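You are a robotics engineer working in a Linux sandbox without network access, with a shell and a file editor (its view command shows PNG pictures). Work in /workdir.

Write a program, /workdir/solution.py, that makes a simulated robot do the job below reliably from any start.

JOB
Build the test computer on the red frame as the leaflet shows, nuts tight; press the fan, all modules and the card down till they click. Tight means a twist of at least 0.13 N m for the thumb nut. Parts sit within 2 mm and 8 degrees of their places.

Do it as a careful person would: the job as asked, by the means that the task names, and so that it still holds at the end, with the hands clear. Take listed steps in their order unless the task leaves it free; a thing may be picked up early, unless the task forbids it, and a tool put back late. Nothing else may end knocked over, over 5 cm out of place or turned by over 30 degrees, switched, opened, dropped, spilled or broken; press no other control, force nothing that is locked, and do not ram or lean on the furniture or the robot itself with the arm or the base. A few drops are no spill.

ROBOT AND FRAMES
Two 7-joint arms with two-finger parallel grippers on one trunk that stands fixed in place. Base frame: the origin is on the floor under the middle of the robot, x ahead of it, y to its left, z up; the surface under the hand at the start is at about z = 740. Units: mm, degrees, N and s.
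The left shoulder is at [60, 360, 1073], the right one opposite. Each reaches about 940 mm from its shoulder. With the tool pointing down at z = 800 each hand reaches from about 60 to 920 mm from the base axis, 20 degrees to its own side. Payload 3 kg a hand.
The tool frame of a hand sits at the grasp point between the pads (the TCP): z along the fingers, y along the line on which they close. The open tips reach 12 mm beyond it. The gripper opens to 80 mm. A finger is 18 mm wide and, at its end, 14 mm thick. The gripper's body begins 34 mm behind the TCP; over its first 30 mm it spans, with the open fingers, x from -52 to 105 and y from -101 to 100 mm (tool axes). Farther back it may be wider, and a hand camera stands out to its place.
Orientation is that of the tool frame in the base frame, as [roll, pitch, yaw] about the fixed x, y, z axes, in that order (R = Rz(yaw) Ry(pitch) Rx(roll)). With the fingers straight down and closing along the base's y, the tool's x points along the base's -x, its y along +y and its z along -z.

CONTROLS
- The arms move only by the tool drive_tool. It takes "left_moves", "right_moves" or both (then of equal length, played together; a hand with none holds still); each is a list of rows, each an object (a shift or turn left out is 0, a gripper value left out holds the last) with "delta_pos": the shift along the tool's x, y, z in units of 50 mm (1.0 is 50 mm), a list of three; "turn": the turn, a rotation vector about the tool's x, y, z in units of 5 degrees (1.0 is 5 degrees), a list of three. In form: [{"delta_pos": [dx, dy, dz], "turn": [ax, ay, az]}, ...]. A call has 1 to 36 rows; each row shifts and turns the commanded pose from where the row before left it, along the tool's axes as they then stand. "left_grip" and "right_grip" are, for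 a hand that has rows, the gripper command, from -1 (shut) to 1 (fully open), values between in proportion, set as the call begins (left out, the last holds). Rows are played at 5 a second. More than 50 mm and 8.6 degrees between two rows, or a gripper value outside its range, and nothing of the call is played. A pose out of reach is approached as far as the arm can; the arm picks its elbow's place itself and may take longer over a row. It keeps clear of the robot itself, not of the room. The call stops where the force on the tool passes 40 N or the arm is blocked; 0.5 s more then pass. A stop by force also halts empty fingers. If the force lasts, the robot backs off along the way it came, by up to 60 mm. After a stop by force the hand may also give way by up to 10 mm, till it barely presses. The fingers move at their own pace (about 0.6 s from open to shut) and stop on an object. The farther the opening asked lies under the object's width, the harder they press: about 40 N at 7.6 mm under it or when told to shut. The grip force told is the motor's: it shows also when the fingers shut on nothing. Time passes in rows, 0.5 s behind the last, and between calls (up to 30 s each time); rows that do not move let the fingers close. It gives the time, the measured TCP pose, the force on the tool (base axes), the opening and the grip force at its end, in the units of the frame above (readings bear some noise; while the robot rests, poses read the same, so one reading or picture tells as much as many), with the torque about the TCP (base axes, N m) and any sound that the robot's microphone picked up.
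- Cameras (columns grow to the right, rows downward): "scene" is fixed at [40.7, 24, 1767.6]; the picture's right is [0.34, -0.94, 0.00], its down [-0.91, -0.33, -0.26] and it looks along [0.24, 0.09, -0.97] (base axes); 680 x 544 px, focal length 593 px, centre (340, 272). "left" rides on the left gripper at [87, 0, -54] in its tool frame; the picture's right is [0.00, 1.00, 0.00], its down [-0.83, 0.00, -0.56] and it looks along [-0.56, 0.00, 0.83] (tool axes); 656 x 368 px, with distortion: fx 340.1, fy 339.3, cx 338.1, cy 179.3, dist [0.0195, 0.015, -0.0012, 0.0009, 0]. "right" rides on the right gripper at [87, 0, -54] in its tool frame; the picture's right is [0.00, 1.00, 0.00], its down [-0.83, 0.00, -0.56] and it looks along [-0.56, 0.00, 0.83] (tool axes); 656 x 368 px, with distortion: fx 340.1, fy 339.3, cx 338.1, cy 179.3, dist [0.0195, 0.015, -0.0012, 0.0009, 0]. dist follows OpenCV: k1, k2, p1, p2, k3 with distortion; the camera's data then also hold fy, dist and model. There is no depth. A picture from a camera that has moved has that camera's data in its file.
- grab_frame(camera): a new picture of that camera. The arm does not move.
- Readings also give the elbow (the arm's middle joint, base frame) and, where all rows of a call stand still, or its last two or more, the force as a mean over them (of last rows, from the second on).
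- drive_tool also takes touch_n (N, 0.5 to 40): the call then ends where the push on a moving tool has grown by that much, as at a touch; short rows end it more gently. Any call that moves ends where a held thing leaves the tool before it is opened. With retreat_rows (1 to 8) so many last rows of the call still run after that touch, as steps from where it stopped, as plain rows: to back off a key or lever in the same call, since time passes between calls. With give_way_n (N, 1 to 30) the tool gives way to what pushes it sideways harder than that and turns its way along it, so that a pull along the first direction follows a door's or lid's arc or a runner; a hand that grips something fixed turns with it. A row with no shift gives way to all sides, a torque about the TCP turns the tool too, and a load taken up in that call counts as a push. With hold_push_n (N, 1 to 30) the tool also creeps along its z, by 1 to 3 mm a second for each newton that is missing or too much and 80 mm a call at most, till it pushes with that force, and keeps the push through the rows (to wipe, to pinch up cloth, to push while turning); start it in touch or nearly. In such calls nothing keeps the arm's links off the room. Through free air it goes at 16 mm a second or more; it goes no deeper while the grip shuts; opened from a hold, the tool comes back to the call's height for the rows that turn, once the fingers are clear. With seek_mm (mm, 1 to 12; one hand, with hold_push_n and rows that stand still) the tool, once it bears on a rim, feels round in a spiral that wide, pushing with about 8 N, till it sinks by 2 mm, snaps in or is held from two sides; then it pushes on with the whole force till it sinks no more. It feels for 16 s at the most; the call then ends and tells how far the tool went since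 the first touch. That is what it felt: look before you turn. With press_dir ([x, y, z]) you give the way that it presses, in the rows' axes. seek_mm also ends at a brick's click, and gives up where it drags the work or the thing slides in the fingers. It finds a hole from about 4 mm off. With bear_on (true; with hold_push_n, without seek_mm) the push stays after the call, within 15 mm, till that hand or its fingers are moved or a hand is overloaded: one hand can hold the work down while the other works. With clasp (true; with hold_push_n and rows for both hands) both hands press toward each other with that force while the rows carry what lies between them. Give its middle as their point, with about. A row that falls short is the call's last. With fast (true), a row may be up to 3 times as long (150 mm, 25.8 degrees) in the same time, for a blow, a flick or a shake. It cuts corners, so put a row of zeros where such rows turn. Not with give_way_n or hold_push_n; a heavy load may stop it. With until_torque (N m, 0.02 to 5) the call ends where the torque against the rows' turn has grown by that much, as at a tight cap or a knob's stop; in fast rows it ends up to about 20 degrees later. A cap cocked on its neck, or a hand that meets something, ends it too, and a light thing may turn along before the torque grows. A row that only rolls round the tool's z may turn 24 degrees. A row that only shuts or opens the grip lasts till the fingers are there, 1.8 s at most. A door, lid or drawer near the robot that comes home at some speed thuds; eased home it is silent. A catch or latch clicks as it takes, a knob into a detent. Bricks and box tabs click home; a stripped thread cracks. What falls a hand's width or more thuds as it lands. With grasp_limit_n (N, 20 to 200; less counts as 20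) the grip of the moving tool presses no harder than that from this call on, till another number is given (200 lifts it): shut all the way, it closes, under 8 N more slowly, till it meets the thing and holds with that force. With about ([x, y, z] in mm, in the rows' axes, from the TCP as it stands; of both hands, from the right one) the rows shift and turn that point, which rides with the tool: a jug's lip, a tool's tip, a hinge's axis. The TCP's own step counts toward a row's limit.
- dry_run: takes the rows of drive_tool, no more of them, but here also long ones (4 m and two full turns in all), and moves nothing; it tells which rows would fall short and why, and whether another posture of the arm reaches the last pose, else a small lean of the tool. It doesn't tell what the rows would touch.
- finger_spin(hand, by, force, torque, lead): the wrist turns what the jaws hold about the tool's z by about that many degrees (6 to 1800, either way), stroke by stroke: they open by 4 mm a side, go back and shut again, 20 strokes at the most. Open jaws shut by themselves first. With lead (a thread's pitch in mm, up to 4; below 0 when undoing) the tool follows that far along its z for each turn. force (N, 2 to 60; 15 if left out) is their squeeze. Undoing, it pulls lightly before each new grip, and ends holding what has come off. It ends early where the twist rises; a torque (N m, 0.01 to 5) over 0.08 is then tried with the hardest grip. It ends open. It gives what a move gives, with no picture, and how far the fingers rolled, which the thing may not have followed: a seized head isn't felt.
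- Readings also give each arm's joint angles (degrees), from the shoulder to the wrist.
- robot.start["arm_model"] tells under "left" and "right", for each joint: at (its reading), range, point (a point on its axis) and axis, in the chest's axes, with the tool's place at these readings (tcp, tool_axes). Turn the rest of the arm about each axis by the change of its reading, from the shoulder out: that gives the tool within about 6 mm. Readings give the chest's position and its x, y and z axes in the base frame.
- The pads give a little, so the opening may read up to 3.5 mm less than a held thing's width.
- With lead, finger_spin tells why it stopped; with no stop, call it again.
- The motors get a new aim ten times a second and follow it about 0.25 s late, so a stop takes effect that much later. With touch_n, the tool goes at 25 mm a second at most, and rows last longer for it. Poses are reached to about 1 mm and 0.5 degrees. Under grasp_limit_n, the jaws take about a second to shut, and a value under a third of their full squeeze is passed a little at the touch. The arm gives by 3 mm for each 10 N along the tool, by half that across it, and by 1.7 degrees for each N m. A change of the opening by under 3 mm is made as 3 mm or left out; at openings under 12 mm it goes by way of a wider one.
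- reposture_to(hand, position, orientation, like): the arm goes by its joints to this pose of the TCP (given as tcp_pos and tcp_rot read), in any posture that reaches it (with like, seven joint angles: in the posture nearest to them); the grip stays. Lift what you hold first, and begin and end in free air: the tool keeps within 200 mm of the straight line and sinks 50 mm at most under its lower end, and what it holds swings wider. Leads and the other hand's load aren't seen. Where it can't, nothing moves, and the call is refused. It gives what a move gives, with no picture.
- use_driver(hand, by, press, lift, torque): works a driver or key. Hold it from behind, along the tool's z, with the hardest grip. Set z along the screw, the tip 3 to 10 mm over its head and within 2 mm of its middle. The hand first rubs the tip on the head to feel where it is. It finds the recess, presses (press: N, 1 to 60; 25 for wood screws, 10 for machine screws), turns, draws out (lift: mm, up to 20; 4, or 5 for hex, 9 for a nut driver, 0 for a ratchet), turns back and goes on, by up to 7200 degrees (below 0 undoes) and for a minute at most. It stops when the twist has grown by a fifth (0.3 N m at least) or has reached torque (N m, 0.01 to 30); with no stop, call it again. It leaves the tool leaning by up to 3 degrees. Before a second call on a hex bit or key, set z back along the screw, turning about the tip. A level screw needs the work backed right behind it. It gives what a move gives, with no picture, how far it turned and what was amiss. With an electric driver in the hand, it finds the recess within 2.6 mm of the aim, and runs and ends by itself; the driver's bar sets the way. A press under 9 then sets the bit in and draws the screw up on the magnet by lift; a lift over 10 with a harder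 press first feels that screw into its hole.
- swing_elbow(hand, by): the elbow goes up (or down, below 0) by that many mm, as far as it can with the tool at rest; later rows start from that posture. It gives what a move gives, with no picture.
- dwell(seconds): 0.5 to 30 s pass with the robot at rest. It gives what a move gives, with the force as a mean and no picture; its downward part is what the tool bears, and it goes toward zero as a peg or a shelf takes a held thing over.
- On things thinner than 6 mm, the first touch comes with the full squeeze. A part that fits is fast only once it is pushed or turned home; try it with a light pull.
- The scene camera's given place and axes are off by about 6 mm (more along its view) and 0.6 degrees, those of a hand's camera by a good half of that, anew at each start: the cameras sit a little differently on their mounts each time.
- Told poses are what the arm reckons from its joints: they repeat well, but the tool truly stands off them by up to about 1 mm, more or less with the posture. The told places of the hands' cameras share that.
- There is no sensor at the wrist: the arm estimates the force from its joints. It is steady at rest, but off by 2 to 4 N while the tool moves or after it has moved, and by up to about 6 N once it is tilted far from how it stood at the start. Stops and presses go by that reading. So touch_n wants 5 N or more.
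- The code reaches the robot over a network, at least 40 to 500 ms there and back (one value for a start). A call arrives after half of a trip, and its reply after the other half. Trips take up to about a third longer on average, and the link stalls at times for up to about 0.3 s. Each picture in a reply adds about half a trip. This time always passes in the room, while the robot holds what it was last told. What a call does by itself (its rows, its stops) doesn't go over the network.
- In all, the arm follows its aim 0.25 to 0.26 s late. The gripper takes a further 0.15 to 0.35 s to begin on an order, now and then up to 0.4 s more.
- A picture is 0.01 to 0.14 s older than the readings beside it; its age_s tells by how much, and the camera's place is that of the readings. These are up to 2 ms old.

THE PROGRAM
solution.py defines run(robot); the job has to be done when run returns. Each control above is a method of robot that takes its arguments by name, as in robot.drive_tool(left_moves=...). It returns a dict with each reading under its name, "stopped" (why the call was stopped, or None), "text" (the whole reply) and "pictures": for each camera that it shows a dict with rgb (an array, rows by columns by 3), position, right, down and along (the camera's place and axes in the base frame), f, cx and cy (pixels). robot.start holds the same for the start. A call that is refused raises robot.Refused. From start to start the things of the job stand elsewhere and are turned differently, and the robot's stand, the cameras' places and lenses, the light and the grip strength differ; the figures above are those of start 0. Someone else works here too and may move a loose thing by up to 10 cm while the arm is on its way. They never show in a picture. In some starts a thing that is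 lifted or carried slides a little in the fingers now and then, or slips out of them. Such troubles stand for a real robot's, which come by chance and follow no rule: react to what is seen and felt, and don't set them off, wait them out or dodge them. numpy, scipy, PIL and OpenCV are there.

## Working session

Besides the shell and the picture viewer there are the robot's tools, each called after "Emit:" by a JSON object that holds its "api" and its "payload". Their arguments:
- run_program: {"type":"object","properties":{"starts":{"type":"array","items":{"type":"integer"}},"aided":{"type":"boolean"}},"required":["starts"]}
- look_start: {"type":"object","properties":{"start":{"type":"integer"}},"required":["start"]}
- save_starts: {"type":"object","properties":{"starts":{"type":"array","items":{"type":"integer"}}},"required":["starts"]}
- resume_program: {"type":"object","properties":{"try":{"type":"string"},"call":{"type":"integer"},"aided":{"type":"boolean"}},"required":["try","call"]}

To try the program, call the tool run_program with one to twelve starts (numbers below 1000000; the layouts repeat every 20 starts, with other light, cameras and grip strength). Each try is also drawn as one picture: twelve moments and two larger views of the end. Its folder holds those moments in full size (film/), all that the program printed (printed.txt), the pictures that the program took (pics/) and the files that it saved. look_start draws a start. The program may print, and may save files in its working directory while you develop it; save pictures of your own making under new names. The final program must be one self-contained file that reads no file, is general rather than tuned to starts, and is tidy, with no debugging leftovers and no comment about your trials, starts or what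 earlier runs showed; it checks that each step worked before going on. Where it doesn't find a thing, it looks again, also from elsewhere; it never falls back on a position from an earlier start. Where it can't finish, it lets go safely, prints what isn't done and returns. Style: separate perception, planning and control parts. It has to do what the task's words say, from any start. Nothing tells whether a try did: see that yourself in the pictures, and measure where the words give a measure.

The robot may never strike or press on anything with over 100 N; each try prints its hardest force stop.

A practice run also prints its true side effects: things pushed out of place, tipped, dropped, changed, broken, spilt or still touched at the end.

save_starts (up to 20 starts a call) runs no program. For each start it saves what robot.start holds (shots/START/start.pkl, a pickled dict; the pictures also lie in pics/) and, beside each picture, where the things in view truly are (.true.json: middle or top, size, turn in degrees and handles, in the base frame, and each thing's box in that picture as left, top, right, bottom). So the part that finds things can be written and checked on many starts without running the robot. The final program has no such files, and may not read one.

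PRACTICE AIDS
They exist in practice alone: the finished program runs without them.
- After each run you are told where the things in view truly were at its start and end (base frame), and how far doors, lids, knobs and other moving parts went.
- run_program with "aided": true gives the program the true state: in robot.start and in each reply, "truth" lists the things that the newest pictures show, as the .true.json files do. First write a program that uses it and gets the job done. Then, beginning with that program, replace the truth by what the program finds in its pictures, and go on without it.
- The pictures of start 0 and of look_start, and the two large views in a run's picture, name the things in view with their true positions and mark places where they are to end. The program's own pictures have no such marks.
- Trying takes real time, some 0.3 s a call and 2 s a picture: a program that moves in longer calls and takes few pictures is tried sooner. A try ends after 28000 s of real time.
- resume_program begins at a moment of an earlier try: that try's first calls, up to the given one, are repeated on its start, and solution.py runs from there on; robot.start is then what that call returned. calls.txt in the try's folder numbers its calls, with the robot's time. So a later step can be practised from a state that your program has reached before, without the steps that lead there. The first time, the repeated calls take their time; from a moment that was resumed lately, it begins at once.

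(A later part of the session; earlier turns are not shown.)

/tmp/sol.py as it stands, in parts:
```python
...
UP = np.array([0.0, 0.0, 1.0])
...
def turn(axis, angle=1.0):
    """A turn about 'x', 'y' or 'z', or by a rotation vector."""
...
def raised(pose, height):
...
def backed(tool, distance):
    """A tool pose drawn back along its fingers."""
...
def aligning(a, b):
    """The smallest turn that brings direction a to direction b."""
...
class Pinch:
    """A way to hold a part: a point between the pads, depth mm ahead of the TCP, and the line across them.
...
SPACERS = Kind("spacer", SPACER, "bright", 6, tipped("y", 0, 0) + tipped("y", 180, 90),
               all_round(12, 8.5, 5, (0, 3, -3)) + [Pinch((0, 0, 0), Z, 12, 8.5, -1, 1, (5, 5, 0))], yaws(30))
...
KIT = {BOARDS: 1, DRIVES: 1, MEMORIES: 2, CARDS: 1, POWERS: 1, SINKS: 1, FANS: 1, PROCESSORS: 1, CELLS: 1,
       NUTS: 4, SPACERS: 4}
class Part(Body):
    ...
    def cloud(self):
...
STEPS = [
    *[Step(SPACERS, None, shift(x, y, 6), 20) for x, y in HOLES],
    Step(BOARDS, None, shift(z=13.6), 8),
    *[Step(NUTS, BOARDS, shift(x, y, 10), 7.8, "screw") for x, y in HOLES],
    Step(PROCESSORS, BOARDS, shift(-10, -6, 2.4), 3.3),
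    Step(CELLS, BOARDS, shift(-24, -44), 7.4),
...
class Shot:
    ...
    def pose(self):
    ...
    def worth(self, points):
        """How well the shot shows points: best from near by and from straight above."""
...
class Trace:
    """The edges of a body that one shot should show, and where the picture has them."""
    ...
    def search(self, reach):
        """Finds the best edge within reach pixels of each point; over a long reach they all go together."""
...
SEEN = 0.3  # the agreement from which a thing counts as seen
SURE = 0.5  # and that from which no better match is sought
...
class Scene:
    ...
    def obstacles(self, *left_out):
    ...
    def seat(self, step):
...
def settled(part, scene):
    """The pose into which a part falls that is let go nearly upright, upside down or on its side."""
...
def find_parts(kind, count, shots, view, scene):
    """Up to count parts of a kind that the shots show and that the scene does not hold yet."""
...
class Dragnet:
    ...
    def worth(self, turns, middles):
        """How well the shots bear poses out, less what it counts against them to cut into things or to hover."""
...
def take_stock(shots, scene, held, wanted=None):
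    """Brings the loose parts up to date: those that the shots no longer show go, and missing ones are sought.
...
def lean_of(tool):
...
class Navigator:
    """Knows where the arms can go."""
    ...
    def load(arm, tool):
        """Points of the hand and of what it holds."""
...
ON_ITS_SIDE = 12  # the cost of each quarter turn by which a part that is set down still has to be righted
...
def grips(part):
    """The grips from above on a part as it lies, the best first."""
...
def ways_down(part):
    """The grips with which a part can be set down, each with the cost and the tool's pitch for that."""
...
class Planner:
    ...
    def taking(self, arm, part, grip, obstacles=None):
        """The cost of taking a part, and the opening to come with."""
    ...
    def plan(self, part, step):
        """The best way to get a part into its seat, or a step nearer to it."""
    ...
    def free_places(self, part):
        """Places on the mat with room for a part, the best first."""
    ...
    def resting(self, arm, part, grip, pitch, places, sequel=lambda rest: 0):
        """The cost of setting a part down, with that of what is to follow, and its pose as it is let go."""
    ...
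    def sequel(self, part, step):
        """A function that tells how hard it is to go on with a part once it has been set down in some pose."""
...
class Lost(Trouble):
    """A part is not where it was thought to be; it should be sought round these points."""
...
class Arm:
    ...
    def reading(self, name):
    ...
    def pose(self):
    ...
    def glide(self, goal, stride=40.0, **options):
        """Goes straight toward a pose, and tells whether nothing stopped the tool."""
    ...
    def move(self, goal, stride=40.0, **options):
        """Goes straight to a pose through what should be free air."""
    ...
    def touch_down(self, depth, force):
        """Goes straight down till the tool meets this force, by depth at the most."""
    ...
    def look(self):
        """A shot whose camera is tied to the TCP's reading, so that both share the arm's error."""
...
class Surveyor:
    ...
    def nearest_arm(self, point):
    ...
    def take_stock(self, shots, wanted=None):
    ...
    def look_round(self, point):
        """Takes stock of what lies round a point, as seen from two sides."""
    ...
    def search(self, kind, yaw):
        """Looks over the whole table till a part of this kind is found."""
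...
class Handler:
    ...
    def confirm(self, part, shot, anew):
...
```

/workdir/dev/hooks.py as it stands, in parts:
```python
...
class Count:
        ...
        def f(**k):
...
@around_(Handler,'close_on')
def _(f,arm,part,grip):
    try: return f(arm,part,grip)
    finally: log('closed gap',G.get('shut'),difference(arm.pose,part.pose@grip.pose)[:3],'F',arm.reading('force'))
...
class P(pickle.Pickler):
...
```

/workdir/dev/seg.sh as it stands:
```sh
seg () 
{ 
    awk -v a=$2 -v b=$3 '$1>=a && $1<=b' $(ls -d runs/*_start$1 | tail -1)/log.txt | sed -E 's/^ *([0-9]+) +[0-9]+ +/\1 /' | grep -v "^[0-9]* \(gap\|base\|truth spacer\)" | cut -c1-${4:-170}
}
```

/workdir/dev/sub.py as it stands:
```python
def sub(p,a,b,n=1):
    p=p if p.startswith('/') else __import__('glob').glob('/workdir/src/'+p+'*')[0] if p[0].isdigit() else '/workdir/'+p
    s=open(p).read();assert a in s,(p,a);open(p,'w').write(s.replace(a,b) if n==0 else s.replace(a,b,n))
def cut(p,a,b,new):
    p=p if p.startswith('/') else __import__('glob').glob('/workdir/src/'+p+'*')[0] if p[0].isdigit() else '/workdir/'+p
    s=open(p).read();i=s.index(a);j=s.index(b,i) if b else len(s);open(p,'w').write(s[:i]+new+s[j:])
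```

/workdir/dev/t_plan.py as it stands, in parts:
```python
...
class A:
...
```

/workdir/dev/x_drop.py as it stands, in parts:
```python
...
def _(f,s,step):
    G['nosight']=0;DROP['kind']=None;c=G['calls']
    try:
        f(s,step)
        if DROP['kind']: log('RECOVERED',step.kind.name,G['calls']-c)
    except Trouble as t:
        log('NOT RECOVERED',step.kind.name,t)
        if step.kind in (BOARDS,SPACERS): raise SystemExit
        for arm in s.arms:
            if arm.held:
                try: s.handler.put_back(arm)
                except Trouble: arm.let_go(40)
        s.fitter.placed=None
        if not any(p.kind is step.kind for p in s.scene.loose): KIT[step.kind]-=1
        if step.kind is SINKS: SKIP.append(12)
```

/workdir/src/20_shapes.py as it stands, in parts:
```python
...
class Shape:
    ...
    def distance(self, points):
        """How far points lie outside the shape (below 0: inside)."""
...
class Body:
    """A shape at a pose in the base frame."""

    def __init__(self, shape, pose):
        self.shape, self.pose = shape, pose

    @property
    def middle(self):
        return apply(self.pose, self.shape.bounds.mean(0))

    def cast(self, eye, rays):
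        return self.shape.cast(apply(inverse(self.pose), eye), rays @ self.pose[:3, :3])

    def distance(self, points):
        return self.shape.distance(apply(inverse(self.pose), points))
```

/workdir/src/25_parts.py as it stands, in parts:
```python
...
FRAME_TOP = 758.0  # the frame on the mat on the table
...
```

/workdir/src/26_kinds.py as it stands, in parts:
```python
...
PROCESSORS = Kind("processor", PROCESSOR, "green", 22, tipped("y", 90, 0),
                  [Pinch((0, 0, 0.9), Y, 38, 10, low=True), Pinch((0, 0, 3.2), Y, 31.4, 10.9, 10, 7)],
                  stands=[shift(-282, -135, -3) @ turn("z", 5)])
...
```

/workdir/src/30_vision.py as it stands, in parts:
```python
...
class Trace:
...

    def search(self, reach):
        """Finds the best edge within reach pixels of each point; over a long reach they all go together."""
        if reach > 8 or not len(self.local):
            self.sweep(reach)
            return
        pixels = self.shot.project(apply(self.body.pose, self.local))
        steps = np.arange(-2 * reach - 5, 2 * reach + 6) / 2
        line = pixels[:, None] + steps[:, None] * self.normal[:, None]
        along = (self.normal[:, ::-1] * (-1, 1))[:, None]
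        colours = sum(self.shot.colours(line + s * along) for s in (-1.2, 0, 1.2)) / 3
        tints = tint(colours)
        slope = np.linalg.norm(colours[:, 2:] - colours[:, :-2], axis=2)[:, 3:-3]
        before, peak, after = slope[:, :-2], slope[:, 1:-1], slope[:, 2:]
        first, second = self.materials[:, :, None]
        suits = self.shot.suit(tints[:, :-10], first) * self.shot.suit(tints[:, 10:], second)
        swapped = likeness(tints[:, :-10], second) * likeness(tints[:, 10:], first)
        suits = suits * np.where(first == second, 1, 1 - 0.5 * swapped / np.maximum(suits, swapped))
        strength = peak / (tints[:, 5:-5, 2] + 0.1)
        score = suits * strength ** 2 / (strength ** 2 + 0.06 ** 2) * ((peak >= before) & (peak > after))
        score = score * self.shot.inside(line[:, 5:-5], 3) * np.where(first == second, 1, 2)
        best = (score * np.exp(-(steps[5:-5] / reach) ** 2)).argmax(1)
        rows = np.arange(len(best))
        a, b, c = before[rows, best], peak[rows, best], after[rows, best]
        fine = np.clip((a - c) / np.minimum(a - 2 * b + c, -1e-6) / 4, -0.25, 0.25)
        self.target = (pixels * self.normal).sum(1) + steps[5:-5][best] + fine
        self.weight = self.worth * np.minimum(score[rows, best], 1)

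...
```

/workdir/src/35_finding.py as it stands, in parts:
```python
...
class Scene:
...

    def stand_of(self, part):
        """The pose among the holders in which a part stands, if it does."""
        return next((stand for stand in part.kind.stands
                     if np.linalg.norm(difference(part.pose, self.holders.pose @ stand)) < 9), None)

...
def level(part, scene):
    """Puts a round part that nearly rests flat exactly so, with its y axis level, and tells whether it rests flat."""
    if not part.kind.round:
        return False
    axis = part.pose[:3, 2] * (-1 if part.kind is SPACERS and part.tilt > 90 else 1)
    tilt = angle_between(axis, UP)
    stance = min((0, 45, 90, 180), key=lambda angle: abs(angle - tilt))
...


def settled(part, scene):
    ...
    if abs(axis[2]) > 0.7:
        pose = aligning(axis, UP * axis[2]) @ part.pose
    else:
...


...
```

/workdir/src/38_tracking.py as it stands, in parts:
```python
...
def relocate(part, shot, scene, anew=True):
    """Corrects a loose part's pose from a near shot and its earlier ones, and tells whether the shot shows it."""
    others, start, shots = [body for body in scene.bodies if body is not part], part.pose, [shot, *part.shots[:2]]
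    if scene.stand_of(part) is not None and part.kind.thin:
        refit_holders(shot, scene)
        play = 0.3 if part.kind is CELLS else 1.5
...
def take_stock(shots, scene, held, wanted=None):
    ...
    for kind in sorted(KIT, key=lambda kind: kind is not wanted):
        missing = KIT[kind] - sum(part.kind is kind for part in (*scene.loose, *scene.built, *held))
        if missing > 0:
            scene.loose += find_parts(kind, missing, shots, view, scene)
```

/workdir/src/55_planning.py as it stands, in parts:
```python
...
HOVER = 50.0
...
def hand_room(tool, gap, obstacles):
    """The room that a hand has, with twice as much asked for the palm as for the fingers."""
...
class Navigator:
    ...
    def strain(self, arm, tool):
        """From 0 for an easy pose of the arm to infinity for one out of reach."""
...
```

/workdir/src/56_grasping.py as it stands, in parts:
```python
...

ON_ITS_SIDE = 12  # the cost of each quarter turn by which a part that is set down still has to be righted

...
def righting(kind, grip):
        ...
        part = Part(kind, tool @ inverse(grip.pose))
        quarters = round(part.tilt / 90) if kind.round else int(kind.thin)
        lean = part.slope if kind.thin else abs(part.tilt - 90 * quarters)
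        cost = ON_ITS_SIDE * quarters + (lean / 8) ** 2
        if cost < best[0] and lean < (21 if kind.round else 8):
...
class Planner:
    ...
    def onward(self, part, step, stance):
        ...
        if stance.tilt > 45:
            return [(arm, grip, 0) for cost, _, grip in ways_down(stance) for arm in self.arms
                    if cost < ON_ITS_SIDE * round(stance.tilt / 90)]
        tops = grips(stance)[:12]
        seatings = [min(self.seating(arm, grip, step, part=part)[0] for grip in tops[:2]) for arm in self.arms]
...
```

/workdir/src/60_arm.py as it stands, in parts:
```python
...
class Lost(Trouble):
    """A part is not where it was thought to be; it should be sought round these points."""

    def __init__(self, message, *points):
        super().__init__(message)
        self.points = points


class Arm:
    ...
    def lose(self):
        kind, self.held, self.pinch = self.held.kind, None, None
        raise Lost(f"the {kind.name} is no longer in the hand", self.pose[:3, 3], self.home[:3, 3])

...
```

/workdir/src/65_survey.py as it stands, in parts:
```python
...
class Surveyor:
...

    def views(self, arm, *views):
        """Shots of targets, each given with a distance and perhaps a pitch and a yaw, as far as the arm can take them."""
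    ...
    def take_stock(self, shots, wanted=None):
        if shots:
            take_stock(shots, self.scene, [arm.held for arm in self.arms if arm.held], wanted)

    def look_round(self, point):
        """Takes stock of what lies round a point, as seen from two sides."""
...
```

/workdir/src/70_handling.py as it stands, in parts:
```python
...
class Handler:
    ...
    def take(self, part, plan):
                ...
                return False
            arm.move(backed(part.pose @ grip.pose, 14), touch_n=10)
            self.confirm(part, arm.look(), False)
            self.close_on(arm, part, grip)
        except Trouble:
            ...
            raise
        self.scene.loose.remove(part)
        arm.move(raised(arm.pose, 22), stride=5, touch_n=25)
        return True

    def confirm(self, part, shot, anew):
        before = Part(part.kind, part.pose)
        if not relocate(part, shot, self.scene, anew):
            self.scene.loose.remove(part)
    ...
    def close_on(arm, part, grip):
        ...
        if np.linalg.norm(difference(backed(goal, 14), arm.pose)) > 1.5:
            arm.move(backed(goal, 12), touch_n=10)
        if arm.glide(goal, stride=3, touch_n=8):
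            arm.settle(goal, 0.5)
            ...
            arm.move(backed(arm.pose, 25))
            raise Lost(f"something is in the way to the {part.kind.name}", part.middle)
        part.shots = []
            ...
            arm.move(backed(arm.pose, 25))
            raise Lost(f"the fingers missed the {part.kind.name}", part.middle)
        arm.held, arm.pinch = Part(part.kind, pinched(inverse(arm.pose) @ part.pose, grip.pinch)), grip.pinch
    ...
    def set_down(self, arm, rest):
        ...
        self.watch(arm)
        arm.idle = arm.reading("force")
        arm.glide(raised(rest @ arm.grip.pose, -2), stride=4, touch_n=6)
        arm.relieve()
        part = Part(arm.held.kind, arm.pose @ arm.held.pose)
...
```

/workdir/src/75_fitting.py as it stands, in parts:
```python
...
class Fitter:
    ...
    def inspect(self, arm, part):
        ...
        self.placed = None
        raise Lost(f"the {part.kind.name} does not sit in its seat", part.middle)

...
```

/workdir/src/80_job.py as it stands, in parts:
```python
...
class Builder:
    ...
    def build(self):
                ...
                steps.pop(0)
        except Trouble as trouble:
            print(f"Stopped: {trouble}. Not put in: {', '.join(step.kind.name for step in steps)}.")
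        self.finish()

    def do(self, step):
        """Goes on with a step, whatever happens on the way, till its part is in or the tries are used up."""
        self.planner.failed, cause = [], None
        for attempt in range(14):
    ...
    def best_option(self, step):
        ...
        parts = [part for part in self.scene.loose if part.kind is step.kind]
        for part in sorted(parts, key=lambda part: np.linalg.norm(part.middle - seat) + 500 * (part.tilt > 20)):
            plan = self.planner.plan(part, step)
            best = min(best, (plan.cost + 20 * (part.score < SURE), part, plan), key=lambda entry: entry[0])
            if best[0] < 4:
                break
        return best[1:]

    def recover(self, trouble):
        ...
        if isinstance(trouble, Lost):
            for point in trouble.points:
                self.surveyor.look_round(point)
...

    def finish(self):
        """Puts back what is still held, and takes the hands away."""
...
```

```bash
cd /workdir; . dev/seg.sh; seg 145 100 215 150 | grep -v "held\|! drive" | head -60
```

```text
100 sits True 0.86 [0.1 0.  0.6] t0.3 TRUE[ 0.4  0.4 -0.1] t0 y-47.0
100 === step 3 spacer real 256
100 take spacer [339.5 -88.1 753.4] t0 left cost 0.7 lean 0 open 25  
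104 reloc spacer 0.71 [-0.8  0.3  0.   0.   0.   0. ] t0 TRUE[ 0.3 -0.2  0.6] t0 y141.0
106 reloc spacer 0.53 [-0.1  0.1 -0.   0.   0.   0. ] t0 TRUE[ 0.4 -0.3  0.6] t0 y141.0
108 closed gap 10.6 [-0.2  0.3 -0.1] F [ 0.3  1.  -0.1]
113 DROPPED swing spacer from [398. -13. 880.] [([604, 205, 764], 0, -47.0), ([448, 206, 764], 0, -47.0), ([604, 49, 764], 0, -1.0), ([407, 148, 754],
113 TROUBLE Lost the spacer is no longer in the hand
118 stock - [] + spacer(407,147 t89 s69) n 18
118 take spacer [407.5 147.7 753.4] t89 left cost 21.6 lean 0 open 25 rest 
121 reloc spacer 0.74 [-0.1 -0.2  0.   0.   0.  -0.7] t89 TRUE[-0.4  0.5  0.6] t90 y-3.0
123 reloc spacer 0.21 [ 0.   0.1 -0.   0.   0.  -0. ] t89 TRUE[-0.4  0.4  0.6] t90 y-3.0
126 closed gap 11.7 [0.4 0.  0.5] F [0.5 0.6 1.5]
134 take spacer [371.3 173.3 753.4] t89 left cost 19.5 lean 0 open 25 rest 
138 reloc spacer 0.79 [-0.4 -1.1  0.  -0.   0.   0.4] t89 TRUE[0.1 0.7 0.6] t90 y-149.0
140 reloc spacer 0.76 [ 0.   0.1 -0.  -0.   0.   0.2] t89 TRUE[0.1 0.7 0.6] t90 y-149.0
143 closed gap 10.1 [-0.3  0.1  0.7] F [1.2 1.2 1.2]
149 take spacer [370.3 173.  753.4] t89 left cost 19.5 lean 0 open 25 rest 
151 reloc spacer 0.80 [ 0.1  0.1 -0.  -0.   0.   0.5] t89 TRUE[-0.4 -0.1  0.6] t90 y-150.0
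153 reloc spacer 0.72 [-0.  -0.   0.   0.  -0.  -0.2] t89 TRUE[-0.4 -0.1  0.6] t90 y-150.0
155 closed gap 10.3 [-0.2  0.1 -0.1] F [ 0.2 -1.1 -0.2]
161 take spacer [371.3 173.3 753.4] t89 left cost 19.5 lean 0 open 25 rest 
163 reloc spacer 0.79 [ 0.  -0.2  0.   0.  -0.  -0.1] t89 TRUE[-0.4  0.9  0.6] t90 y-151.0
165 reloc spacer 0.63 [ 0.1  0.  -0.   0.  -0.  -0.3] t89 TRUE[-0.5  0.9  0.6] t90 y-151.0
168 closed gap 10.1 [0.2 0.2 0.1] F [0.1 0.7 1.1]
174 take spacer [370.6 173.  753.4] t89 left cost 19.5 lean 0 open 25 rest 
176 reloc spacer 0.82 [-0.   0.2 -0.  -0.   0.   0.3] t89 TRUE[-0.6 -0.2  0.6] t90 y-150.0
178 reloc spacer 0.78 [-0.1 -0.   0.   0.  -0.  -0. ] t89 TRUE[-0.5 -0.2  0.6] t90 y-150.0
184 closed gap 10.1 [ 0.2 -0.7  0. ] F [1.8 1.2 1.2]
190 take spacer [370.6 173.2 753.4] t89 left cost 19.5 lean 0 open 25 rest 
192 reloc spacer 0.79 [-0.2 -0.1  0.   0.  -0.  -0.5] t89 TRUE[-0.4 -0.1  0.6] t90 y-150.0
194 reloc spacer 0.74 [-0.  -0.   0.  -0.   0.   0.2] t89 TRUE[-0.4 -0.1  0.6] t90 y-150.0
196 closed gap 10.3 [ 0.4 -0.1  0.4] F [0.8 0.8 1.3]
202 NOT RECOVERED spacer given up
```

```bash
cd /workdir; cat dev/py; cat > /tmp/t1.py <<'E'
from t_plan import *
part,shot,sc,anew=load('035_start145/reloc0151');sc.stray=None
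st=pickle.load(open('/workdir/runs/035_start145/start.pkl','rb'));arms=[A(s,st) for s in ('left','right')];pl=Planner(Navigator(sc,arms))
step=STEPS[3];print(part.middle,part.tilt,part in sc.loose,sc.seat(step)[:3,3])
places=pl.free_places(part);print(np.array(places));seq=pl.sequel(part,step)
for cost,pitch,grip in ways_down(part)[:60]:
    out=[]
    for arm in arms:
        t,o=pl.taking(arm,part,grip)
        out.append('%.1f'%t+(' rest %.1f'%pl.resting(arm,part,grip,pitch,places,seq)[0] if t<30 else ''))
    print('%.1f'%cost,pitch,'%.1f'%grip.cost,'lean %d'%lean_of(part.pose@grip.pose),grip.lift,out)
E
dev/py /tmp/t1.py 2>&1 | head -60
```

```text
#!/bin/bash
PYTHONPATH=/workdir/dev:$PYTHONPATH exec python3 "$@"
[370.25 173.   753.36] 89.99999999999999 True [447.31  49.58 764.39]
[[370.97 172.92 747.36]
 [371.   232.92 747.36]
 [370.91  22.92 747.38]
 [416.01 262.9  747.35]
 [476.01 262.88 747.35]
 [400.95 127.91 747.37]
 [581.01 262.83 747.34]
 [370.87 -67.08 747.39]]
3.5 30.0 4.4 lean 44 3.0 ['inf', 'inf']
3.5 30.0 5.0 lean 44 4.5 ['inf', 'inf']
5.5 33.75 3.4 lean 37 3.0 ['inf', 'inf']
3.5 30.0 5.6 lean 44 6.0 ['inf', 'inf']
5.5 -26.25 3.8 lean 44 1.5 ['inf', 'inf']
5.5 26.25 3.8 lean 44 1.5 ['inf', 'inf']
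5.5 33.75 4.0 lean 37 4.5 ['inf', 'inf']
5.5 -26.25 4.4 lean 44 3.0 ['inf', 'inf']
5.5 -26.25 5.0 lean 44 4.5 ['inf', 'inf']
5.5 -26.25 5.6 lean 44 6.0 ['inf', 'inf']
3.5 30.0 7.7 lean 44 0.0 ['inf', 'inf']
3.5 37.5 7.9 lean 37 3.0 ['inf', 'inf']
2.0 33.75 9.5 lean 44 4.5 ['inf', 'inf']
3.5 30.0 8.3 lean 44 1.5 ['inf', 'inf']
12.0 0.0 0.0 lean 0 0.0 ['0.4 rest 0.8', '0.5 rest 1.0']
12.0 0.0 0.0 lean 0 0.0 ['0.5 rest 1.0', '0.4 rest 0.8']
3.5 37.5 8.5 lean 37 4.5 ['inf', 'inf']
12.0 7.5 0.1 lean 7 0.0 ['1.4 rest 1.4', '1.4 rest 1.4']
12.0 -7.5 0.1 lean 7 0.0 ['1.4 rest 1.4', '1.4 rest 1.4']
12.0 -7.5 0.1 lean 7 0.0 ['1.4 rest 1.4', '2.1 rest 1.6']
12.0 7.5 0.1 lean 7 0.0 ['1.4 rest 1.6', '1.4 rest 1.4']
2.0 33.75 10.1 lean 44 6.0 ['inf', 'inf']
5.5 33.75 6.7 lean 37 0.0 ['inf', 'inf']
3.5 30.0 8.9 lean 44 3.0 ['inf', 'inf']
12.2 -11.25 0.4 lean 14 0.0 ['inf', 'inf']
12.2 11.25 0.4 lean 14 0.0 ['inf', 'inf']
12.2 -11.25 0.4 lean 15 0.0 ['inf', 'inf']
12.2 11.25 0.4 lean 15 0.0 ['inf', 'inf']
12.0 0.0 0.6 lean 0 1.5 ['0.8 rest 0.6', '1.0 rest 0.8']
12.0 0.0 0.6 lean 0 1.5 ['1.0 rest 0.9', '0.8 rest 0.6']
5.5 41.25 7.1 lean 29 3.0 ['inf', 'inf']
12.0 7.5 0.7 lean 7 1.5 ['1.0 rest 0.7', '1.0 rest 0.7']
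12.0 -7.5 0.7 lean 7 1.5 ['1.0 rest 0.7', '1.0 rest 0.7']
12.0 -7.5 0.7 lean 7 1.5 ['1.0 rest 0.7', '1.7 rest 1.0']
12.0 7.5 0.7 lean 7 1.5 ['1.1 rest 1.0', '1.0 rest 0.7']
5.5 33.75 7.3 lean 37 1.5 ['inf', 'inf']
12.0 15.0 1.0 lean 14 1.5 ['1.6 rest 1.0', '1.6 rest 1.0']
12.0 -15.0 1.0 lean 14 1.5 ['1.6 rest 1.0', '1.6 rest 1.0']
12.0 -15.0 1.0 lean 15 1.5 ['1.6 rest 1.0', '2.7 rest 1.2']
12.0 15.0 1.0 lean 15 1.5 ['1.6 rest 1.0', '1.6 rest 1.0']
12.0 -11.25 1.0 lean 0 0.0 ['1.4 rest 1.9', '1.4 rest 1.9']
12.0 -11.25 1.0 lean 0 0.0 ['1.4 rest 2.2', '1.4 rest 1.9']
12.0 -11.25 1.1 lean 7 0.0 ['2.4 rest 1.9', '2.4 rest 1.9']
12.0 -11.25 1.1 lean 7 0.0 ['2.4 rest 2.1', '2.4 rest 1.9']
12.0 -11.25 1.1 lean 7 0.0 ['2.4 rest 1.9', '2.4 rest 1.9']
12.0 -11.25 1.1 lean 7 0.0 ['2.5 rest 2.1', '2.4 rest 1.9']
5.5 41.25 7.7 lean 29 4.5 ['inf', 'inf']
5.5 -26.25 7.7 lean 44 0.0 ['inf', 'inf']
12.0 -11.25 1.4 lean 14 0.0 ['inf', 'inf']
12.0 -11.25 1.4 lean 14 0.0 ['inf', 'inf']
12.0 -11.25 1.4 lean 14 0.0 ['inf', 'inf']
```

```bash
cd /workdir; cat > /tmp/t1.py <<'E'
from t_plan import *
part,shot,sc,anew=load('035_start145/reloc0151');sc.stray=None
st=pickle.load(open('/workdir/runs/035_start145/start.pkl','rb'));arms=[A(s,st) for s in ('left','right')];pl=Planner(Navigator(sc,arms))
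step=STEPS[3];P=pl.plan(part,step);print(P.cost,P.arm.side);print(part.pose);print(P.rest)
later=Part(part.kind,P.rest);later.pose=settled(later,sc);print(later.pose)
for p in (part,later):
  for cost,pitch,grip in ways_down(p)[:14]:
    tool=p.pose@grip.pose
    print('%.1f'%cost,pitch,'%.1f'%grip.cost,tool[:3,2],['%.1f/%.1f/%.1f'%(pl.taking(a,p,grip,sc.obstacles(part))[0],pl.strain(a,tool),pl.strain(a,backed(tool,HOVER))) for a in arms],'%.2f'%hand_room(tool,12,sc.obstacles(part)),'%.2f'%hand_room(tool,18,sc.obstacles(part)))
E
dev/py /tmp/t1.py 2>&1 | head -60; cat src/55_planning.py src/27_hand.py
```

```text
19.10796988208487 left
[[  0.     0.87   0.5  370.25]
 [ -0.     0.5   -0.87 173.  ]
 [ -1.     0.     0.   753.36]
 [  0.     0.     0.     1.  ]]
[[  0.     0.87   0.5  370.97]
 [ -0.     0.5   -0.87 172.92]
 [ -1.     0.     0.   753.36]
 [  0.     0.     0.     1.  ]]
[[  0.     0.87   0.5  370.97]
 [ -0.     0.5   -0.87 172.92]
 [ -1.     0.     0.   753.36]
 [  0.     0.     0.     1.  ]]
3.5 30.0 4.4 [-0.35  0.61 -0.71] ['inf/0.0/0.0', 'inf/0.0/0.0'] -9.71 -9.71
3.5 30.0 5.0 [-0.35  0.61 -0.71] ['inf/0.0/0.0', 'inf/0.0/0.0'] -8.96 -8.96
5.5 33.75 3.4 [-0.3   0.53 -0.79] ['inf/0.0/0.0', 'inf/0.0/0.0'] -2.34 -2.34
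3.5 30.0 5.6 [-0.35  0.61 -0.71] ['inf/0.0/0.0', 'inf/0.0/0.0'] -8.21 -8.21
5.5 -26.25 3.8 [-0.35  0.61 -0.71] ['inf/0.0/0.0', 'inf/0.0/0.0'] -2.06 -2.06
5.5 26.25 3.8 [-0.35  0.61 -0.71] ['inf/0.0/0.0', 'inf/0.0/0.0'] -10.46 -10.46
5.5 33.75 4.0 [-0.3   0.53 -0.79] ['inf/0.0/0.0', 'inf/0.0/0.0'] -1.93 -1.93
5.5 -26.25 4.4 [-0.35  0.61 -0.71] ['inf/0.0/0.0', 'inf/0.0/0.0'] -1.32 -1.32
5.5 -26.25 5.0 [-0.35  0.61 -0.71] ['inf/0.0/0.0', 'inf/0.0/0.0'] -0.57 -0.57
5.5 -26.25 5.6 [-0.35  0.61 -0.71] ['inf/0.0/0.0', 'inf/0.0/0.0'] 0.17 0.17
3.5 30.0 7.7 [-0.35  0.61 -0.71] ['inf/0.0/0.0', 'inf/0.0/0.0'] -9.71 -9.71
3.5 37.5 7.9 [-0.3   0.53 -0.79] ['inf/0.0/0.0', 'inf/0.0/0.0'] -1.88 -1.88
2.0 33.75 9.5 [-0.35  0.61 -0.71] ['inf/0.0/0.0', 'inf/0.0/0.0'] -7.46 -7.46
3.5 30.0 8.3 [-0.35  0.61 -0.71] ['inf/0.0/0.0', 'inf/0.0/0.0'] -8.96 -8.96
3.5 30.0 4.4 [-0.35  0.61 -0.71] ['inf/0.0/0.0', 'inf/0.0/0.0'] -9.71 -9.71
3.5 30.0 5.0 [-0.35  0.61 -0.71] ['inf/0.0/0.0', 'inf/0.0/0.0'] -8.96 -8.96
5.5 33.75 3.4 [-0.3   0.53 -0.79] ['inf/0.0/0.0', 'inf/0.0/0.0'] -2.34 -2.34
3.5 30.0 5.6 [-0.35  0.61 -0.71] ['inf/0.0/0.0', 'inf/0.0/0.0'] -8.21 -8.21
5.5 -26.25 3.8 [-0.35  0.61 -0.71] ['inf/0.0/0.0', 'inf/0.0/0.0'] -2.13 -2.13
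5.5 26.25 3.8 [-0.35  0.61 -0.71] ['inf/0.0/0.0', 'inf/0.0/0.0'] -10.46 -10.46
5.5 33.75 4.0 [-0.3   0.53 -0.79] ['inf/0.0/0.0', 'inf/0.0/0.0'] -1.93 -1.93
5.5 -26.25 4.4 [-0.35  0.61 -0.71] ['inf/0.0/0.0', 'inf/0.0/0.0'] -1.38 -1.38
5.5 -26.25 5.0 [-0.35  0.61 -0.71] ['inf/0.0/0.0', 'inf/0.0/0.0'] -0.64 -0.64
5.5 -26.25 5.6 [-0.35  0.61 -0.71] ['inf/0.0/0.0', 'inf/0.0/0.0'] 0.10 0.10
3.5 30.0 7.7 [-0.35  0.61 -0.71] ['inf/0.0/0.0', 'inf/0.0/0.0'] -9.71 -9.71
3.5 37.5 7.9 [-0.3   0.53 -0.79] ['inf/0.0/0.0', 'inf/0.0/0.0'] -1.88 -1.88
2.0 33.75 9.5 [-0.35  0.61 -0.71] ['inf/0.0/0.0', 'inf/0.0/0.0'] -7.46 -7.46
3.5 30.0 8.3 [-0.35  0.61 -0.71] ['inf/0.0/0.0', 'inf/0.0/0.0'] -8.96 -8.96
# ----------------------------------------------------------------------------
# Planning, second part: room for the hand, and ways through the air
# ----------------------------------------------------------------------------

CARRYING_HEIGHT = FRAME_TOP + 110  # of the lowest point of the hand and its load
HOVER = 50.0


def room(points, obstacles, enough=16.0):
    """The least distance from the points to the obstacles, or enough if there is more."""
    middle = points.mean(0)
    reach = np.sqrt(((points - middle) ** 2).sum(1).max())
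    for body in obstacles:
        low, high = body.shape.bounds + [[-enough], [enough]]
        inward = inverse(body.pose)
        if np.linalg.norm(np.clip(apply(inward, middle), low, high) - apply(inward, middle)) < reach:
            local = apply(inward, points)
            for axis in (2, 1, 0):
                local = local[(local[:, axis] > low[axis]) & (local[:, axis] < high[axis])]
            if len(local):
                enough = min(enough, body.shape.distance(local).min())
    return enough


def hand_room(tool, gap, obstacles):
    """The room that a hand has, with twice as much asked for the palm as for the fingers."""
    return min(room(apply(tool, finger_cloud(round(gap))), obstacles), room(apply(tool, PALM_CLOUD), obstacles) / 2)


def hand_bodies(tool, gap):
    return [Body(PALM, tool), Body(fingers(round(gap)), tool)]


def lean_of(tool):
    return angle_between(tool[:3, 2], -UP)


def aimed(arm, target, distance, pitch, yaw):
    """The tool pose with this pitch and yaw in which an arm's camera looks at a target."""
    tool = turn("z", yaw) @ turn("y", pitch) @ DOWN
    camera = tool @ arm.mount
    return placed(tool, target - camera[:3, 2] * distance - camera[:3, 3])


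class Navigator:
    """Knows where the arms can go."""

    def __init__(self, scene, arms):
        self.scene, self.arms, self.strains = scene, arms, {}
        self.columns = [Body(COLUMN, shift(*arm.kinematics.shoulder)) for arm in arms]

    def cramped(self, arm, tool):
        """Whether the hand would come too near an arm's column, or the wrist too near the other shoulder."""
        wrist = backed(tool, 160)[:3, 3]
        return (any(np.linalg.norm(wrist - other.kinematics.shoulder) < 235 for other in self.arms if other is not arm)
                or room(apply(tool, PALM_CLOUD), self.columns, 1) < -5)

    def strain(self, arm, tool):
        """From 0 for an easy pose of the arm to infinity for one out of reach."""
        if any(np.linalg.norm(difference(tool, pose) * (1, 1, 0.4, 2, 2, 1)) < 30 for pose in arm.barred):
            return np.inf
        key = arm.side, np.round(tool, 2).tobytes()
        if key not in self.strains:
            ease = arm.kinematics.posture(tool)[1]
            far = max(np.linalg.norm((tool[:3, 3] - arm.kinematics.shoulder)[:2]) - 620, 0) / 120
            across = max(max(340 - np.linalg.norm((tool[:3, 3] - other.kinematics.shoulder)[:2]), 0) / 12
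                         for other in self.arms if other is not arm)
            cost = max(16 - ease, 0) * 0.25 + far + across
            self.strains[key] = np.inf if ease < 5 or self.cramped(arm, tool) else cost
        return self.strains[key]

    def viewpoint(self, arm, target, distance, pitch=34, yaw=0):
        """A tool pose from which the hand's camera looks at a target, as near to that pitch and yaw as can be."""
        changes = itertools.product(range(-40, 41, 10), range(-180, 180, 15))
        for lean, twist in sorted(changes, key=lambda change: 2 * abs(change[0]) + abs(change[1])):
            tool = aimed(arm, target, distance, pitch + lean, yaw + twist)
            if self.strain(arm, tool) < 3 and room(self.load(arm, tool), self.scene.obstacles()) > 15:
                return tool
        return None

    @staticmethod
    def load(arm, tool):
        """Points of the hand and of what it holds."""
        clouds = [finger_cloud(round(arm.gap)), PALM_CLOUD] + ([arm.held.cloud] if arm.held else [])
        return apply(tool, np.concatenate(clouds))

    def free(self, arm, tools, least):
        obstacles = self.scene.obstacles()
        obstacles += [body for other in self.arms if other is not arm for body in hand_bodies(other.pose, other.gap)]
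        return all(room(self.load(arm, tool), obstacles) > least for tool in tools)

    def clear(self, arm, start, goal):
        """Whether the straight way between two poses is free."""
        return self.free(arm, poses_between(start, goal, int(np.linalg.norm(difference(goal, start)) / 20) + 1)[1:], 6)

    def straight(self, arm, goal):
        """Whether a pose is near enough to be gone to in a straight line."""
        angles = arm.kinematics.posture(goal)[0]
        return angles is not None and np.abs(angles - arm.angles).max() < 30 and self.clear(arm, arm.pose, goal)

    def perch(self, arm, tool):
        """A pose at the carrying height, from which the way down to this one is straight and free."""
        height = max(CARRYING_HEIGHT - self.load(arm, tool)[:, 2].min(), 0)
        ways = [unit((tool[:3, 3] - other.kinematics.shoulder) * (1, 1, 0)) for other in self.arms]
        for out, way in itertools.product((0, 25, -25, 50, -50, 80, -80), ways):
            perch = shift(*out * way + height * UP) @ tool
            if self.strain(arm, perch) < np.inf and (out == 0 or self.clear(arm, tool, perch)):
                return perch
        return raised(tool, height)

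    def porch(self, arm, tool):
        """A pose farther from the trunk, where the arm has more room to swing, with a straight way to this one."""
        for out in (150, 100, 50):
            porch = shift(out, 0, 30) @ tool
            if tool[0, 3] < 420 and self.strain(arm, porch) < np.inf and self.clear(arm, tool, porch):
                return porch
        return tool

    def routes(self, arm, goal):
        """Lists of poses by which the arm's joints can swing it to a goal, the shortest first."""
        shoulder = arm.kinematics.shoulder
        stations = [shift(*shoulder) @ turn("z", bearing(point - shoulder)) @ shift(430, 0, -50) @ DOWN
                    for point in (goal[:3, 3], arm.pose[:3, 3])]
        for route in ([goal], [stations[0], goal], [stations[1], goal], [*stations[::-1], goal]):
            angles = [arm.angles] + [arm.kinematics.posture(tool)[0] for tool in route]
            if all(entry is not None for entry in angles) and self.free(arm, [
                    arm.kinematics.tool_at(between) for first, second in zip(angles, angles[1:])
                    for between in np.linspace(first, second, 16)[1:-1]], 15):
                yield route
# The hand, in the tool's axes.
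WIDEST = 80.0
TIPS = 12.0  # how far the fingertips reach beyond the TCP


def on_finger(side, gap, pieces):
    return [solid for x, across, *rest in pieces
            for solid in box(x, sorted(side * (gap / 2 + y) for y in across), *rest)]


@functools.lru_cache(64)
def fingers(gap):
    slices = [(9, 14, (3, TIPS)), (9.5, 14.5, (-4, 3)), (10, 18, (-10, -4)), (10.5, 22, (-18, -10)), (10.5, 26, (-34, -18))]
    return Shape(*[on_finger(side, gap, [(x, (0, y), z, "black", False) for x, y, z in slices]) for side in (-1, 1)])


@functools.lru_cache(64)
def finger_cloud(gap):
    return fingers(gap).surface(3.5)


# The gripper's body, the camera on its bracket, and the wrist.
PALM = Shape(*[box(x, y, z, "white", False) for x, y, z in [
    (17, 101, (-44, -34)), (30, 101, (-100, -44)), ((-52, -30), 20, (-78, -38)), ((30, 80), 14, (-100, -60)),
    ((86, 104), 16, (-85, -44)), ((74, 114), 16, (-85, -58)), (50, 50, (-260, -100)), ((-72, 0), (-78, 0), (-165, -115))]])
PALM_CLOUD = PALM.surface(7.0)

# The sides of the open fingertips that the hand's camera sees.
FINGER_FACES = [Shape(on_finger(side, WIDEST, [
    ((8.98, 9), (1.5, 9.2), (-4, 9.3), "black", True), ((8.98, 9), (9.2, 14.3), (-4, 9.3), "white", True),
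    ((8.98, 9), (-2, 1.5), (-7, 9.3), "black", False), ((8.98, 9), (1.5, 9.2), (-7, -4), "black", False),
    ((8.98, 9), (9.2, 14.3), (-7, -4), "white", False)])) for side in (-1, 1)]
```

```bash
cd /workdir; cat > dev/e.py <<'E'
from sub import *
# spacer symmetry and progress
sub('26','''    @property
    def face(self):''','''    @property
    def upturned(self):
        """The pose; a spacer, which is the same either way up, gets its z upward."""
        return self.pose @ turn("x", 180 * (self.kind is SPACERS and self.pose[2, 2] < 0))

    @property
    def face(self):''')
sub('26','''[Pinch((0, 0, 0.9), Y, 38, 10, low=True), Pinch((0, 0, 3.2), Y, 31.4, 10.9, 10, 7)],''',
'''[Pinch((0, 0, 0.9), Y, 38, 10, low=True), Pinch((0, 0, 3.2), Y, 31.4, 10.9, 10, 7),
                   Pinch((0, 0, 0.9), X, 38, 10, -1, low=True)],''')
sub('35','''    axis = part.pose[:3, 2] * (-1 if part.kind is SPACERS and part.tilt > 90 else 1)
''','''    axis = part.upturned[:3, 2]
''')
sub('35','''    axis = part.pose[:3, 2]
    if scene.stand_of(part) is not None:''','''    axis = part.upturned[:3, 2]
    if scene.stand_of(part) is not None:''')
sub('35','pose = aligning(axis, UP * axis[2]) @ part.pose','pose = aligning(axis, UP * axis[2]) @ part.upturned')
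sub('56','ON_ITS_SIDE = 12','ON_ITS_SIDE = 20')
sub('56','''        quarters = round(part.tilt / 90) if kind.round else int(kind.thin)
''','''        part.pose = part.upturned
        quarters = round(part.tilt / 90) * kind.round
''')
sub('56','cost = ON_ITS_SIDE * quarters + (lean / 8) ** 2','cost = ON_ITS_SIDE * quarters + 12 * kind.thin + (lean / 8) ** 2')
sub('56','''            return [(arm, grip, 0) for cost, _, grip in ways_down(stance) for arm in self.arms
                    if cost < ON_ITS_SIDE * round(stance.tilt / 90)]
        tops = grips(stance)[:12]''','''            return [(arm, grip, max(cost % ON_ITS_SIDE + grip.cost - 8, 0)) for cost, _, grip in ways_down(stance)
                    for arm in self.arms if cost < ON_ITS_SIDE * round(stance.tilt / 90)]
        tops = [grip for grip in grips(stance) if grip.pinch.lean > 0][:12]''')
sub('70','''        arm.idle = arm.reading("force")
        arm.glide(raised(rest @ arm.grip.pose, -2), stride=4, touch_n=6)
''','''        if arm.glide(raised(rest @ arm.grip.pose, 8), stride=4, touch_n=8):
            arm.touch_down(10, 6)
''')
# the lost part
sub('60','''    """A part is not where it was thought to be; it should be sought round these points."""

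    def __init__(self, message, *points):
        super().__init__(message)
        self.points = points
''','''    """A part is not where it was thought to be; it should be sought round there, and round any further points."""

    def __init__(self, message, part, *points):
        super().__init__(f"the {part.kind.name} {message}")
        self.part, self.points = part, [part.middle, *points]
''')
sub('60','''        kind, self.held, self.pinch = self.held.kind, None, None
        raise Lost(f"the {kind.name} is no longer in the hand", self.pose[:3, 3], self.home[:3, 3])''',
'''        part, self.held, self.pinch = Part(self.held.kind, self.pose @ self.held.pose), None, None
        raise Lost("is no longer in the hand", part, self.home[:3, 3])''')
sub('70','''        except Trouble:
            self.planner.failed.append((arm, expected @ grip.pose))
            raise
''','''        except Trouble as trouble:
            self.planner.failed.append((arm, expected @ grip.pose))
            if isinstance(trouble, Lost):
                self.scene.loose.remove(part)
                self.scene.missed.append(trouble.part)
            raise
''')
sub('70','''            arm.move(backed(part.pose @ grip.pose, 14), touch_n=10)
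            self.confirm(part, arm.look(), False)
''','''            self.approach(arm, part, backed(part.pose @ grip.pose, 14))
            self.confirm(part, arm.look(), False)
''')
sub('70','''            self.scene.loose.remove(part)
            self.scene.missed.append(before)
            raise Lost(f"the {part.kind.name} is not where it was seen", before.middle)
        part.score = max(part.score, SURE + 0.01)

    @staticmethod
    def close_on(arm, part, grip):''','''            raise Lost("is not where it was seen", before)
        part.score = max(part.score, SURE + 0.01)

    @staticmethod
    def approach(arm, part, tool):
        """Comes nearer to a part, feeling for anything in the way."""
        try:
            arm.move(tool, touch_n=10)
        except Trouble as trouble:
            arm.move(backed(arm.pose, 25))
            raise Lost("could not be come near", part) from trouble

    def close_on(self, arm, part, grip):''')
sub('70','''            arm.move(backed(goal, 12), touch_n=10)
''','''            self.approach(arm, part, backed(goal, 12))
''')
sub('70','raise Lost(f"something is in the way to the {part.kind.name}", part.middle)','raise Lost("has something in its way", part)')
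sub('70','raise Lost(f"the fingers missed the {part.kind.name}", part.middle)','raise Lost("was missed by the fingers", part)')
sub('75','raise Lost(f"the {part.kind.name} does not sit in its seat", part.middle)','raise Lost("does not sit in its seat", part)')
sub('35','''    def stand_of(self, part):''','''    def missing(self, kind, held=()):
        return KIT[kind] - sum(part.kind is kind for part in (*self.loose, *self.built, *held))

    def stand_of(self, part):''')
sub('38','''        missing = KIT[kind] - sum(part.kind is kind for part in (*scene.loose, *scene.built, *held))
        if missing > 0:
            scene.loose += find_parts(kind, missing, shots, view, scene)''','''        if scene.missing(kind, held) > 0:
            scene.loose += find_parts(kind, scene.missing(kind, held), shots, view, scene)''')
sub('38','''    if scene.stand_of(part) is not None and part.kind.thin:
        refit_holders''','''    if Trace(shot, part, [*others, *shot.riders]).worth.sum() < 10:
        return part.score > SURE
    if scene.stand_of(part) is not None and part.kind.thin:
        refit_holders''')
sub('38','''and tells whether the shot shows it."""
    others, start, shots''','''and tells whether that bears it out."""
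    others, start, shots''')
cut('65','    def look_round(self, point):','    def search(','''    def look_round(self, point, distance):
        """Shots of a point from two sides."""
        arm = self.nearest_arm(point)
        return self.views(arm, (point, distance), (point, distance, 20, 80 * arm.inward))

    def retrace(self, lost):
        """Seeks a lost part where it may have come to rest, and looks from near by at what only seems to be it."""
        self.scene.stray, kind = lost.part, lost.part.kind
        for point in lost.points:
            shots, checked = self.look_round(np.r_[point[:2], FRAME_TOP], 270), []
            for _ in range(4):
                self.take_stock(shots, kind)
                if self.scene.missing(kind, self.held) > 0:
                    break
                found = min((part for part in self.scene.loose if part.kind is kind), key=lambda part: part.score,
                            default=None)
                again = found and any(np.linalg.norm(found.middle - place) < 25 for place in checked)
                if found is None or found.score > (SEEN + 0.1 if again else SURE + 0.08):
                    return
                if again:
                    break
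                checked.append(found.middle)
                shots += self.look_round(found.middle, 120 + kind.shape.radius)
        if self.scene.missing(kind, self.held) > 0:
            self.search(kind, 0)

''')
sub('65','''            take_stock(shots, self.scene, [arm.held for arm in self.arms if arm.held], wanted)''','''            take_stock(shots, self.scene, self.held, wanted)''')
sub('65','''    def views(self, arm, *views):''','''    @property
    def held(self):
        return [arm.held for arm in self.arms if arm.held]

    def views(self, arm, *views):''')
cut('80','''            for point in trouble.points:''','''    def finish''','''            self.surveyor.retrace(trouble)

''')
sub('80','''        for part in sorted(parts, key=lambda part: np.linalg.norm(part.middle - seat) + 500 * (part.tilt > 20)):
            plan = self.planner.plan(part, step)
            best = min(best, (plan.cost + 20 * (part.score < SURE), part, plan), key=lambda entry: entry[0])
            if best[0] < 4:
                break
''','''        for part in sorted(parts, key=lambda part: (-self.scene.in_the_way(part), part.tilt > 20,
                                                    np.linalg.norm(part.middle - seat))):
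            plan = self.planner.plan(part, step)
            cost = plan.cost + 20 * (part.score < SURE) - 50 * self.scene.in_the_way(part)
            best = min(best, (cost, part, plan), key=lambda entry: entry[0])
            if best[0] < 4:
                break
''')
sub('35','''    def stand_of(self, part):''','''    def in_the_way(self, part):
        """Whether a loose part lies on the computer."""
        return int(part.cloud[:, 2].min() > FRAME_TOP - 2 and self.frame.distance(part.cloud).min() < 45
                   and self.stand_of(part) is None)

    def stand_of(self, part):''')
sub('dev/hooks.py','''def _(f,arm,part,grip):
    try: return f(arm,part,grip)''','''def _(f,s,arm,part,grip):
    try: return f(s,arm,part,grip)''')
E
dev/py dev/e.py; grep -n "PROCESSOR =" -A4 src/25_parts.py; grep -n "^FRAME =" -A6 src/2*.py; cat dev/t_sv.py
```

```text
36:PROCESSOR = Shape(box(18.9, 18.9, (0, 1.6), "green"), box(15.7, 15.7, (1.6, 4.7), "metal"))
37-SINK = Shape(
38-    box(25, 25, (0, 24), "metal"), box(39, 7, (0, 2.7), "metal"),
39-    cylinder(-32, 0, 2.3, (-0.02, 2.72), "hole"), cylinder(32, 0, 2.3, (-0.02, 2.72), "hole"),
40-    at_corners(20, lambda x, y: cylinder(x, y, 1.6, (24, 31), "metal", False)))
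src/25_parts.py:12:FRAME = Shape(
src/25_parts.py-13-    box((-96.65, 152.65), 94.65, (-4.5, 0), "red"),
src/25_parts.py-14-    at_corners(78, lambda x, y: cylinder(x, y, 2, (0, 10.5), "hole", False) + cylinder(x, y, 1.8, (10.5, 20), "metal")),
src/25_parts.py-15-    socket(130, 0, 7.4, 53.5, (0, 16), "black"))
src/25_parts.py-16-SPACER = Shape(cylinder(0, 0, 6, 6, "white"), cylinder(0, 0, 2.1, 6.02, "hole"))
src/25_parts.py-17-NUT = Shape(cylinder(0, 0, 10, (-5, 5), "gold"), cylinder(0, 0, 5, (-10, -5), "gold"),
src/25_parts.py-18-            cylinder(0, 0, 2.0, (-10.02, 5.02), "hole"))
from tools import *
from t_plan import A
NAMES={'nylon spacer':SPACERS,'thumb nut':NUTS,'blue main board':BOARDS,'processor':PROCESSORS,'alloy heat sink':SINKS,'test drive':DRIVES,'clock cell':CELLS,'cooler fan':FANS,'green memory module':MEMORIES,'power module':POWERS,'network card':CARDS}
def rd(k): return '%s_start%d'%('029' if k<12 else '030',100+k)
def truths(k):
    T=[]
    for f in sorted(glob.glob(f'/workdir/shots/{k}/pics/*.true.json')):
        j=json.load(open(f))
        for t in (j if isinstance(j,list) else j.get('things',[])):
            if not any(u['name']==t['name'] and np.linalg.norm(np.array(u.get('centre',[0,0,0]))-t.get('centre',[0,0,0]))<3 for u in T): T.append(t)
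    return T
def scene_of(k,fresh=False):
    f=f'/tmp/sv{k}.pkl';names={v.name:v for v in KIT}
    if fresh or not os.path.exists(f):
        S,sc,_=load(rd(k)+'/'+os.path.basename(glob.glob(f'/workdir/runs/{rd(k)}/stock*.pk')[0])[:-3]);take_stock(S,sc,[])
        pickle.dump((sc.frame.pose,[(p.kind.name,p.pose,p.score) for p in sc.loose]),open(f,'wb'))
    F,P=pickle.load(open(f,'rb'));sc=Scene();sc.lay_out(Body(FRAME,F))
    for n,p,s in P: sc.loose.append(Part(names[n],p));sc.loose[-1].score=s
    return sc
def find(k):
    t0=time.time();sc=scene_of(k,True);T=truths(k);out=[]
    for kind,n in KIT.items():
        P=[p for p in sc.loose if p.kind is kind];tr=[t for t in T if NAMES.get(t['name']) is kind];r=[]
        for p in P:
            d=[np.linalg.norm(np.array(t['centre'])[:2]-p.middle[:2]) for t in tr];s='%d'%(p.score*100)
            if d:
                t=tr[np.argmin(d)];tilt=p.tilt;tt=t['tilt']
                if kind is SPACERS: tilt=min(tilt,180-tilt);tt=min(tt,180-tt)
                if min(d)>4: s+='!%d'%min(d)
                elif abs(tilt-tt)>6: s+='/t%d:%d'%(tilt,tt)
            else: s+='?(%d,%d t%d)'%(*p.middle[:2],p.tilt)
            r.append(s)
        out.append(kind.name[-4:]+' '+' '.join(r)+' MISS'*max(0,n-len(P)))
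    return f'{k} {time.time()-t0:.0f}s '+'|'.join(out)
def plan(k):
    sc=scene_of(k);st=pickle.load(open(f'/workdir/runs/{rd(k)}/start.pkl','rb'));arms=[A(s,st) for s in ('right','left')];pl=Planner(Navigator(sc,arms));out=[];t0=time.time()
    for step in STEPS:
        ps=[p for p in sc.loose if p.kind is step.kind];s='-'
        if ps:
            p=ps[0];s=''
            for _ in range(4):
                t1=time.time();P=pl.plan(p,step)
                if P.cost==np.inf: s+='FAIL';break
                s+='%s%d'%(P.arm.side[0].upper(),P.cost)+('^%d'%lean_of(p.pose@P.grip.pose) if lean_of(p.pose@P.grip.pose)>10 else '')+('(%ds)'%(time.time()-t1) if time.time()-t1>8 else '')
                if P.meeting is not None: s+='H x%d'%P.second.grip.pinch.pose[0,3]
                if P.rest is None: break
                t=Part(p.kind,P.rest);s+='>t%d>'%t.tilt;p.pose=settled(t,sc)
            sc.loose.remove(p)
        sc.built.append(Part(step.kind,sc.seat(step)));out.append(step.kind.name.split()[-1][:3]+':'+s if step.kind not in (SPACERS,NUTS) else s)
    return f'{k} {time.time()-t0:.0f}s '+' '.join(out)
if __name__=='__main__':
    from multiprocessing import Pool
    cv2.setNumThreads(1)
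    for r in Pool(2).imap(globals()[sys.argv[1]],[int(a) for a in sys.argv[2:]] or range(20)): print(r,flush=True)
```

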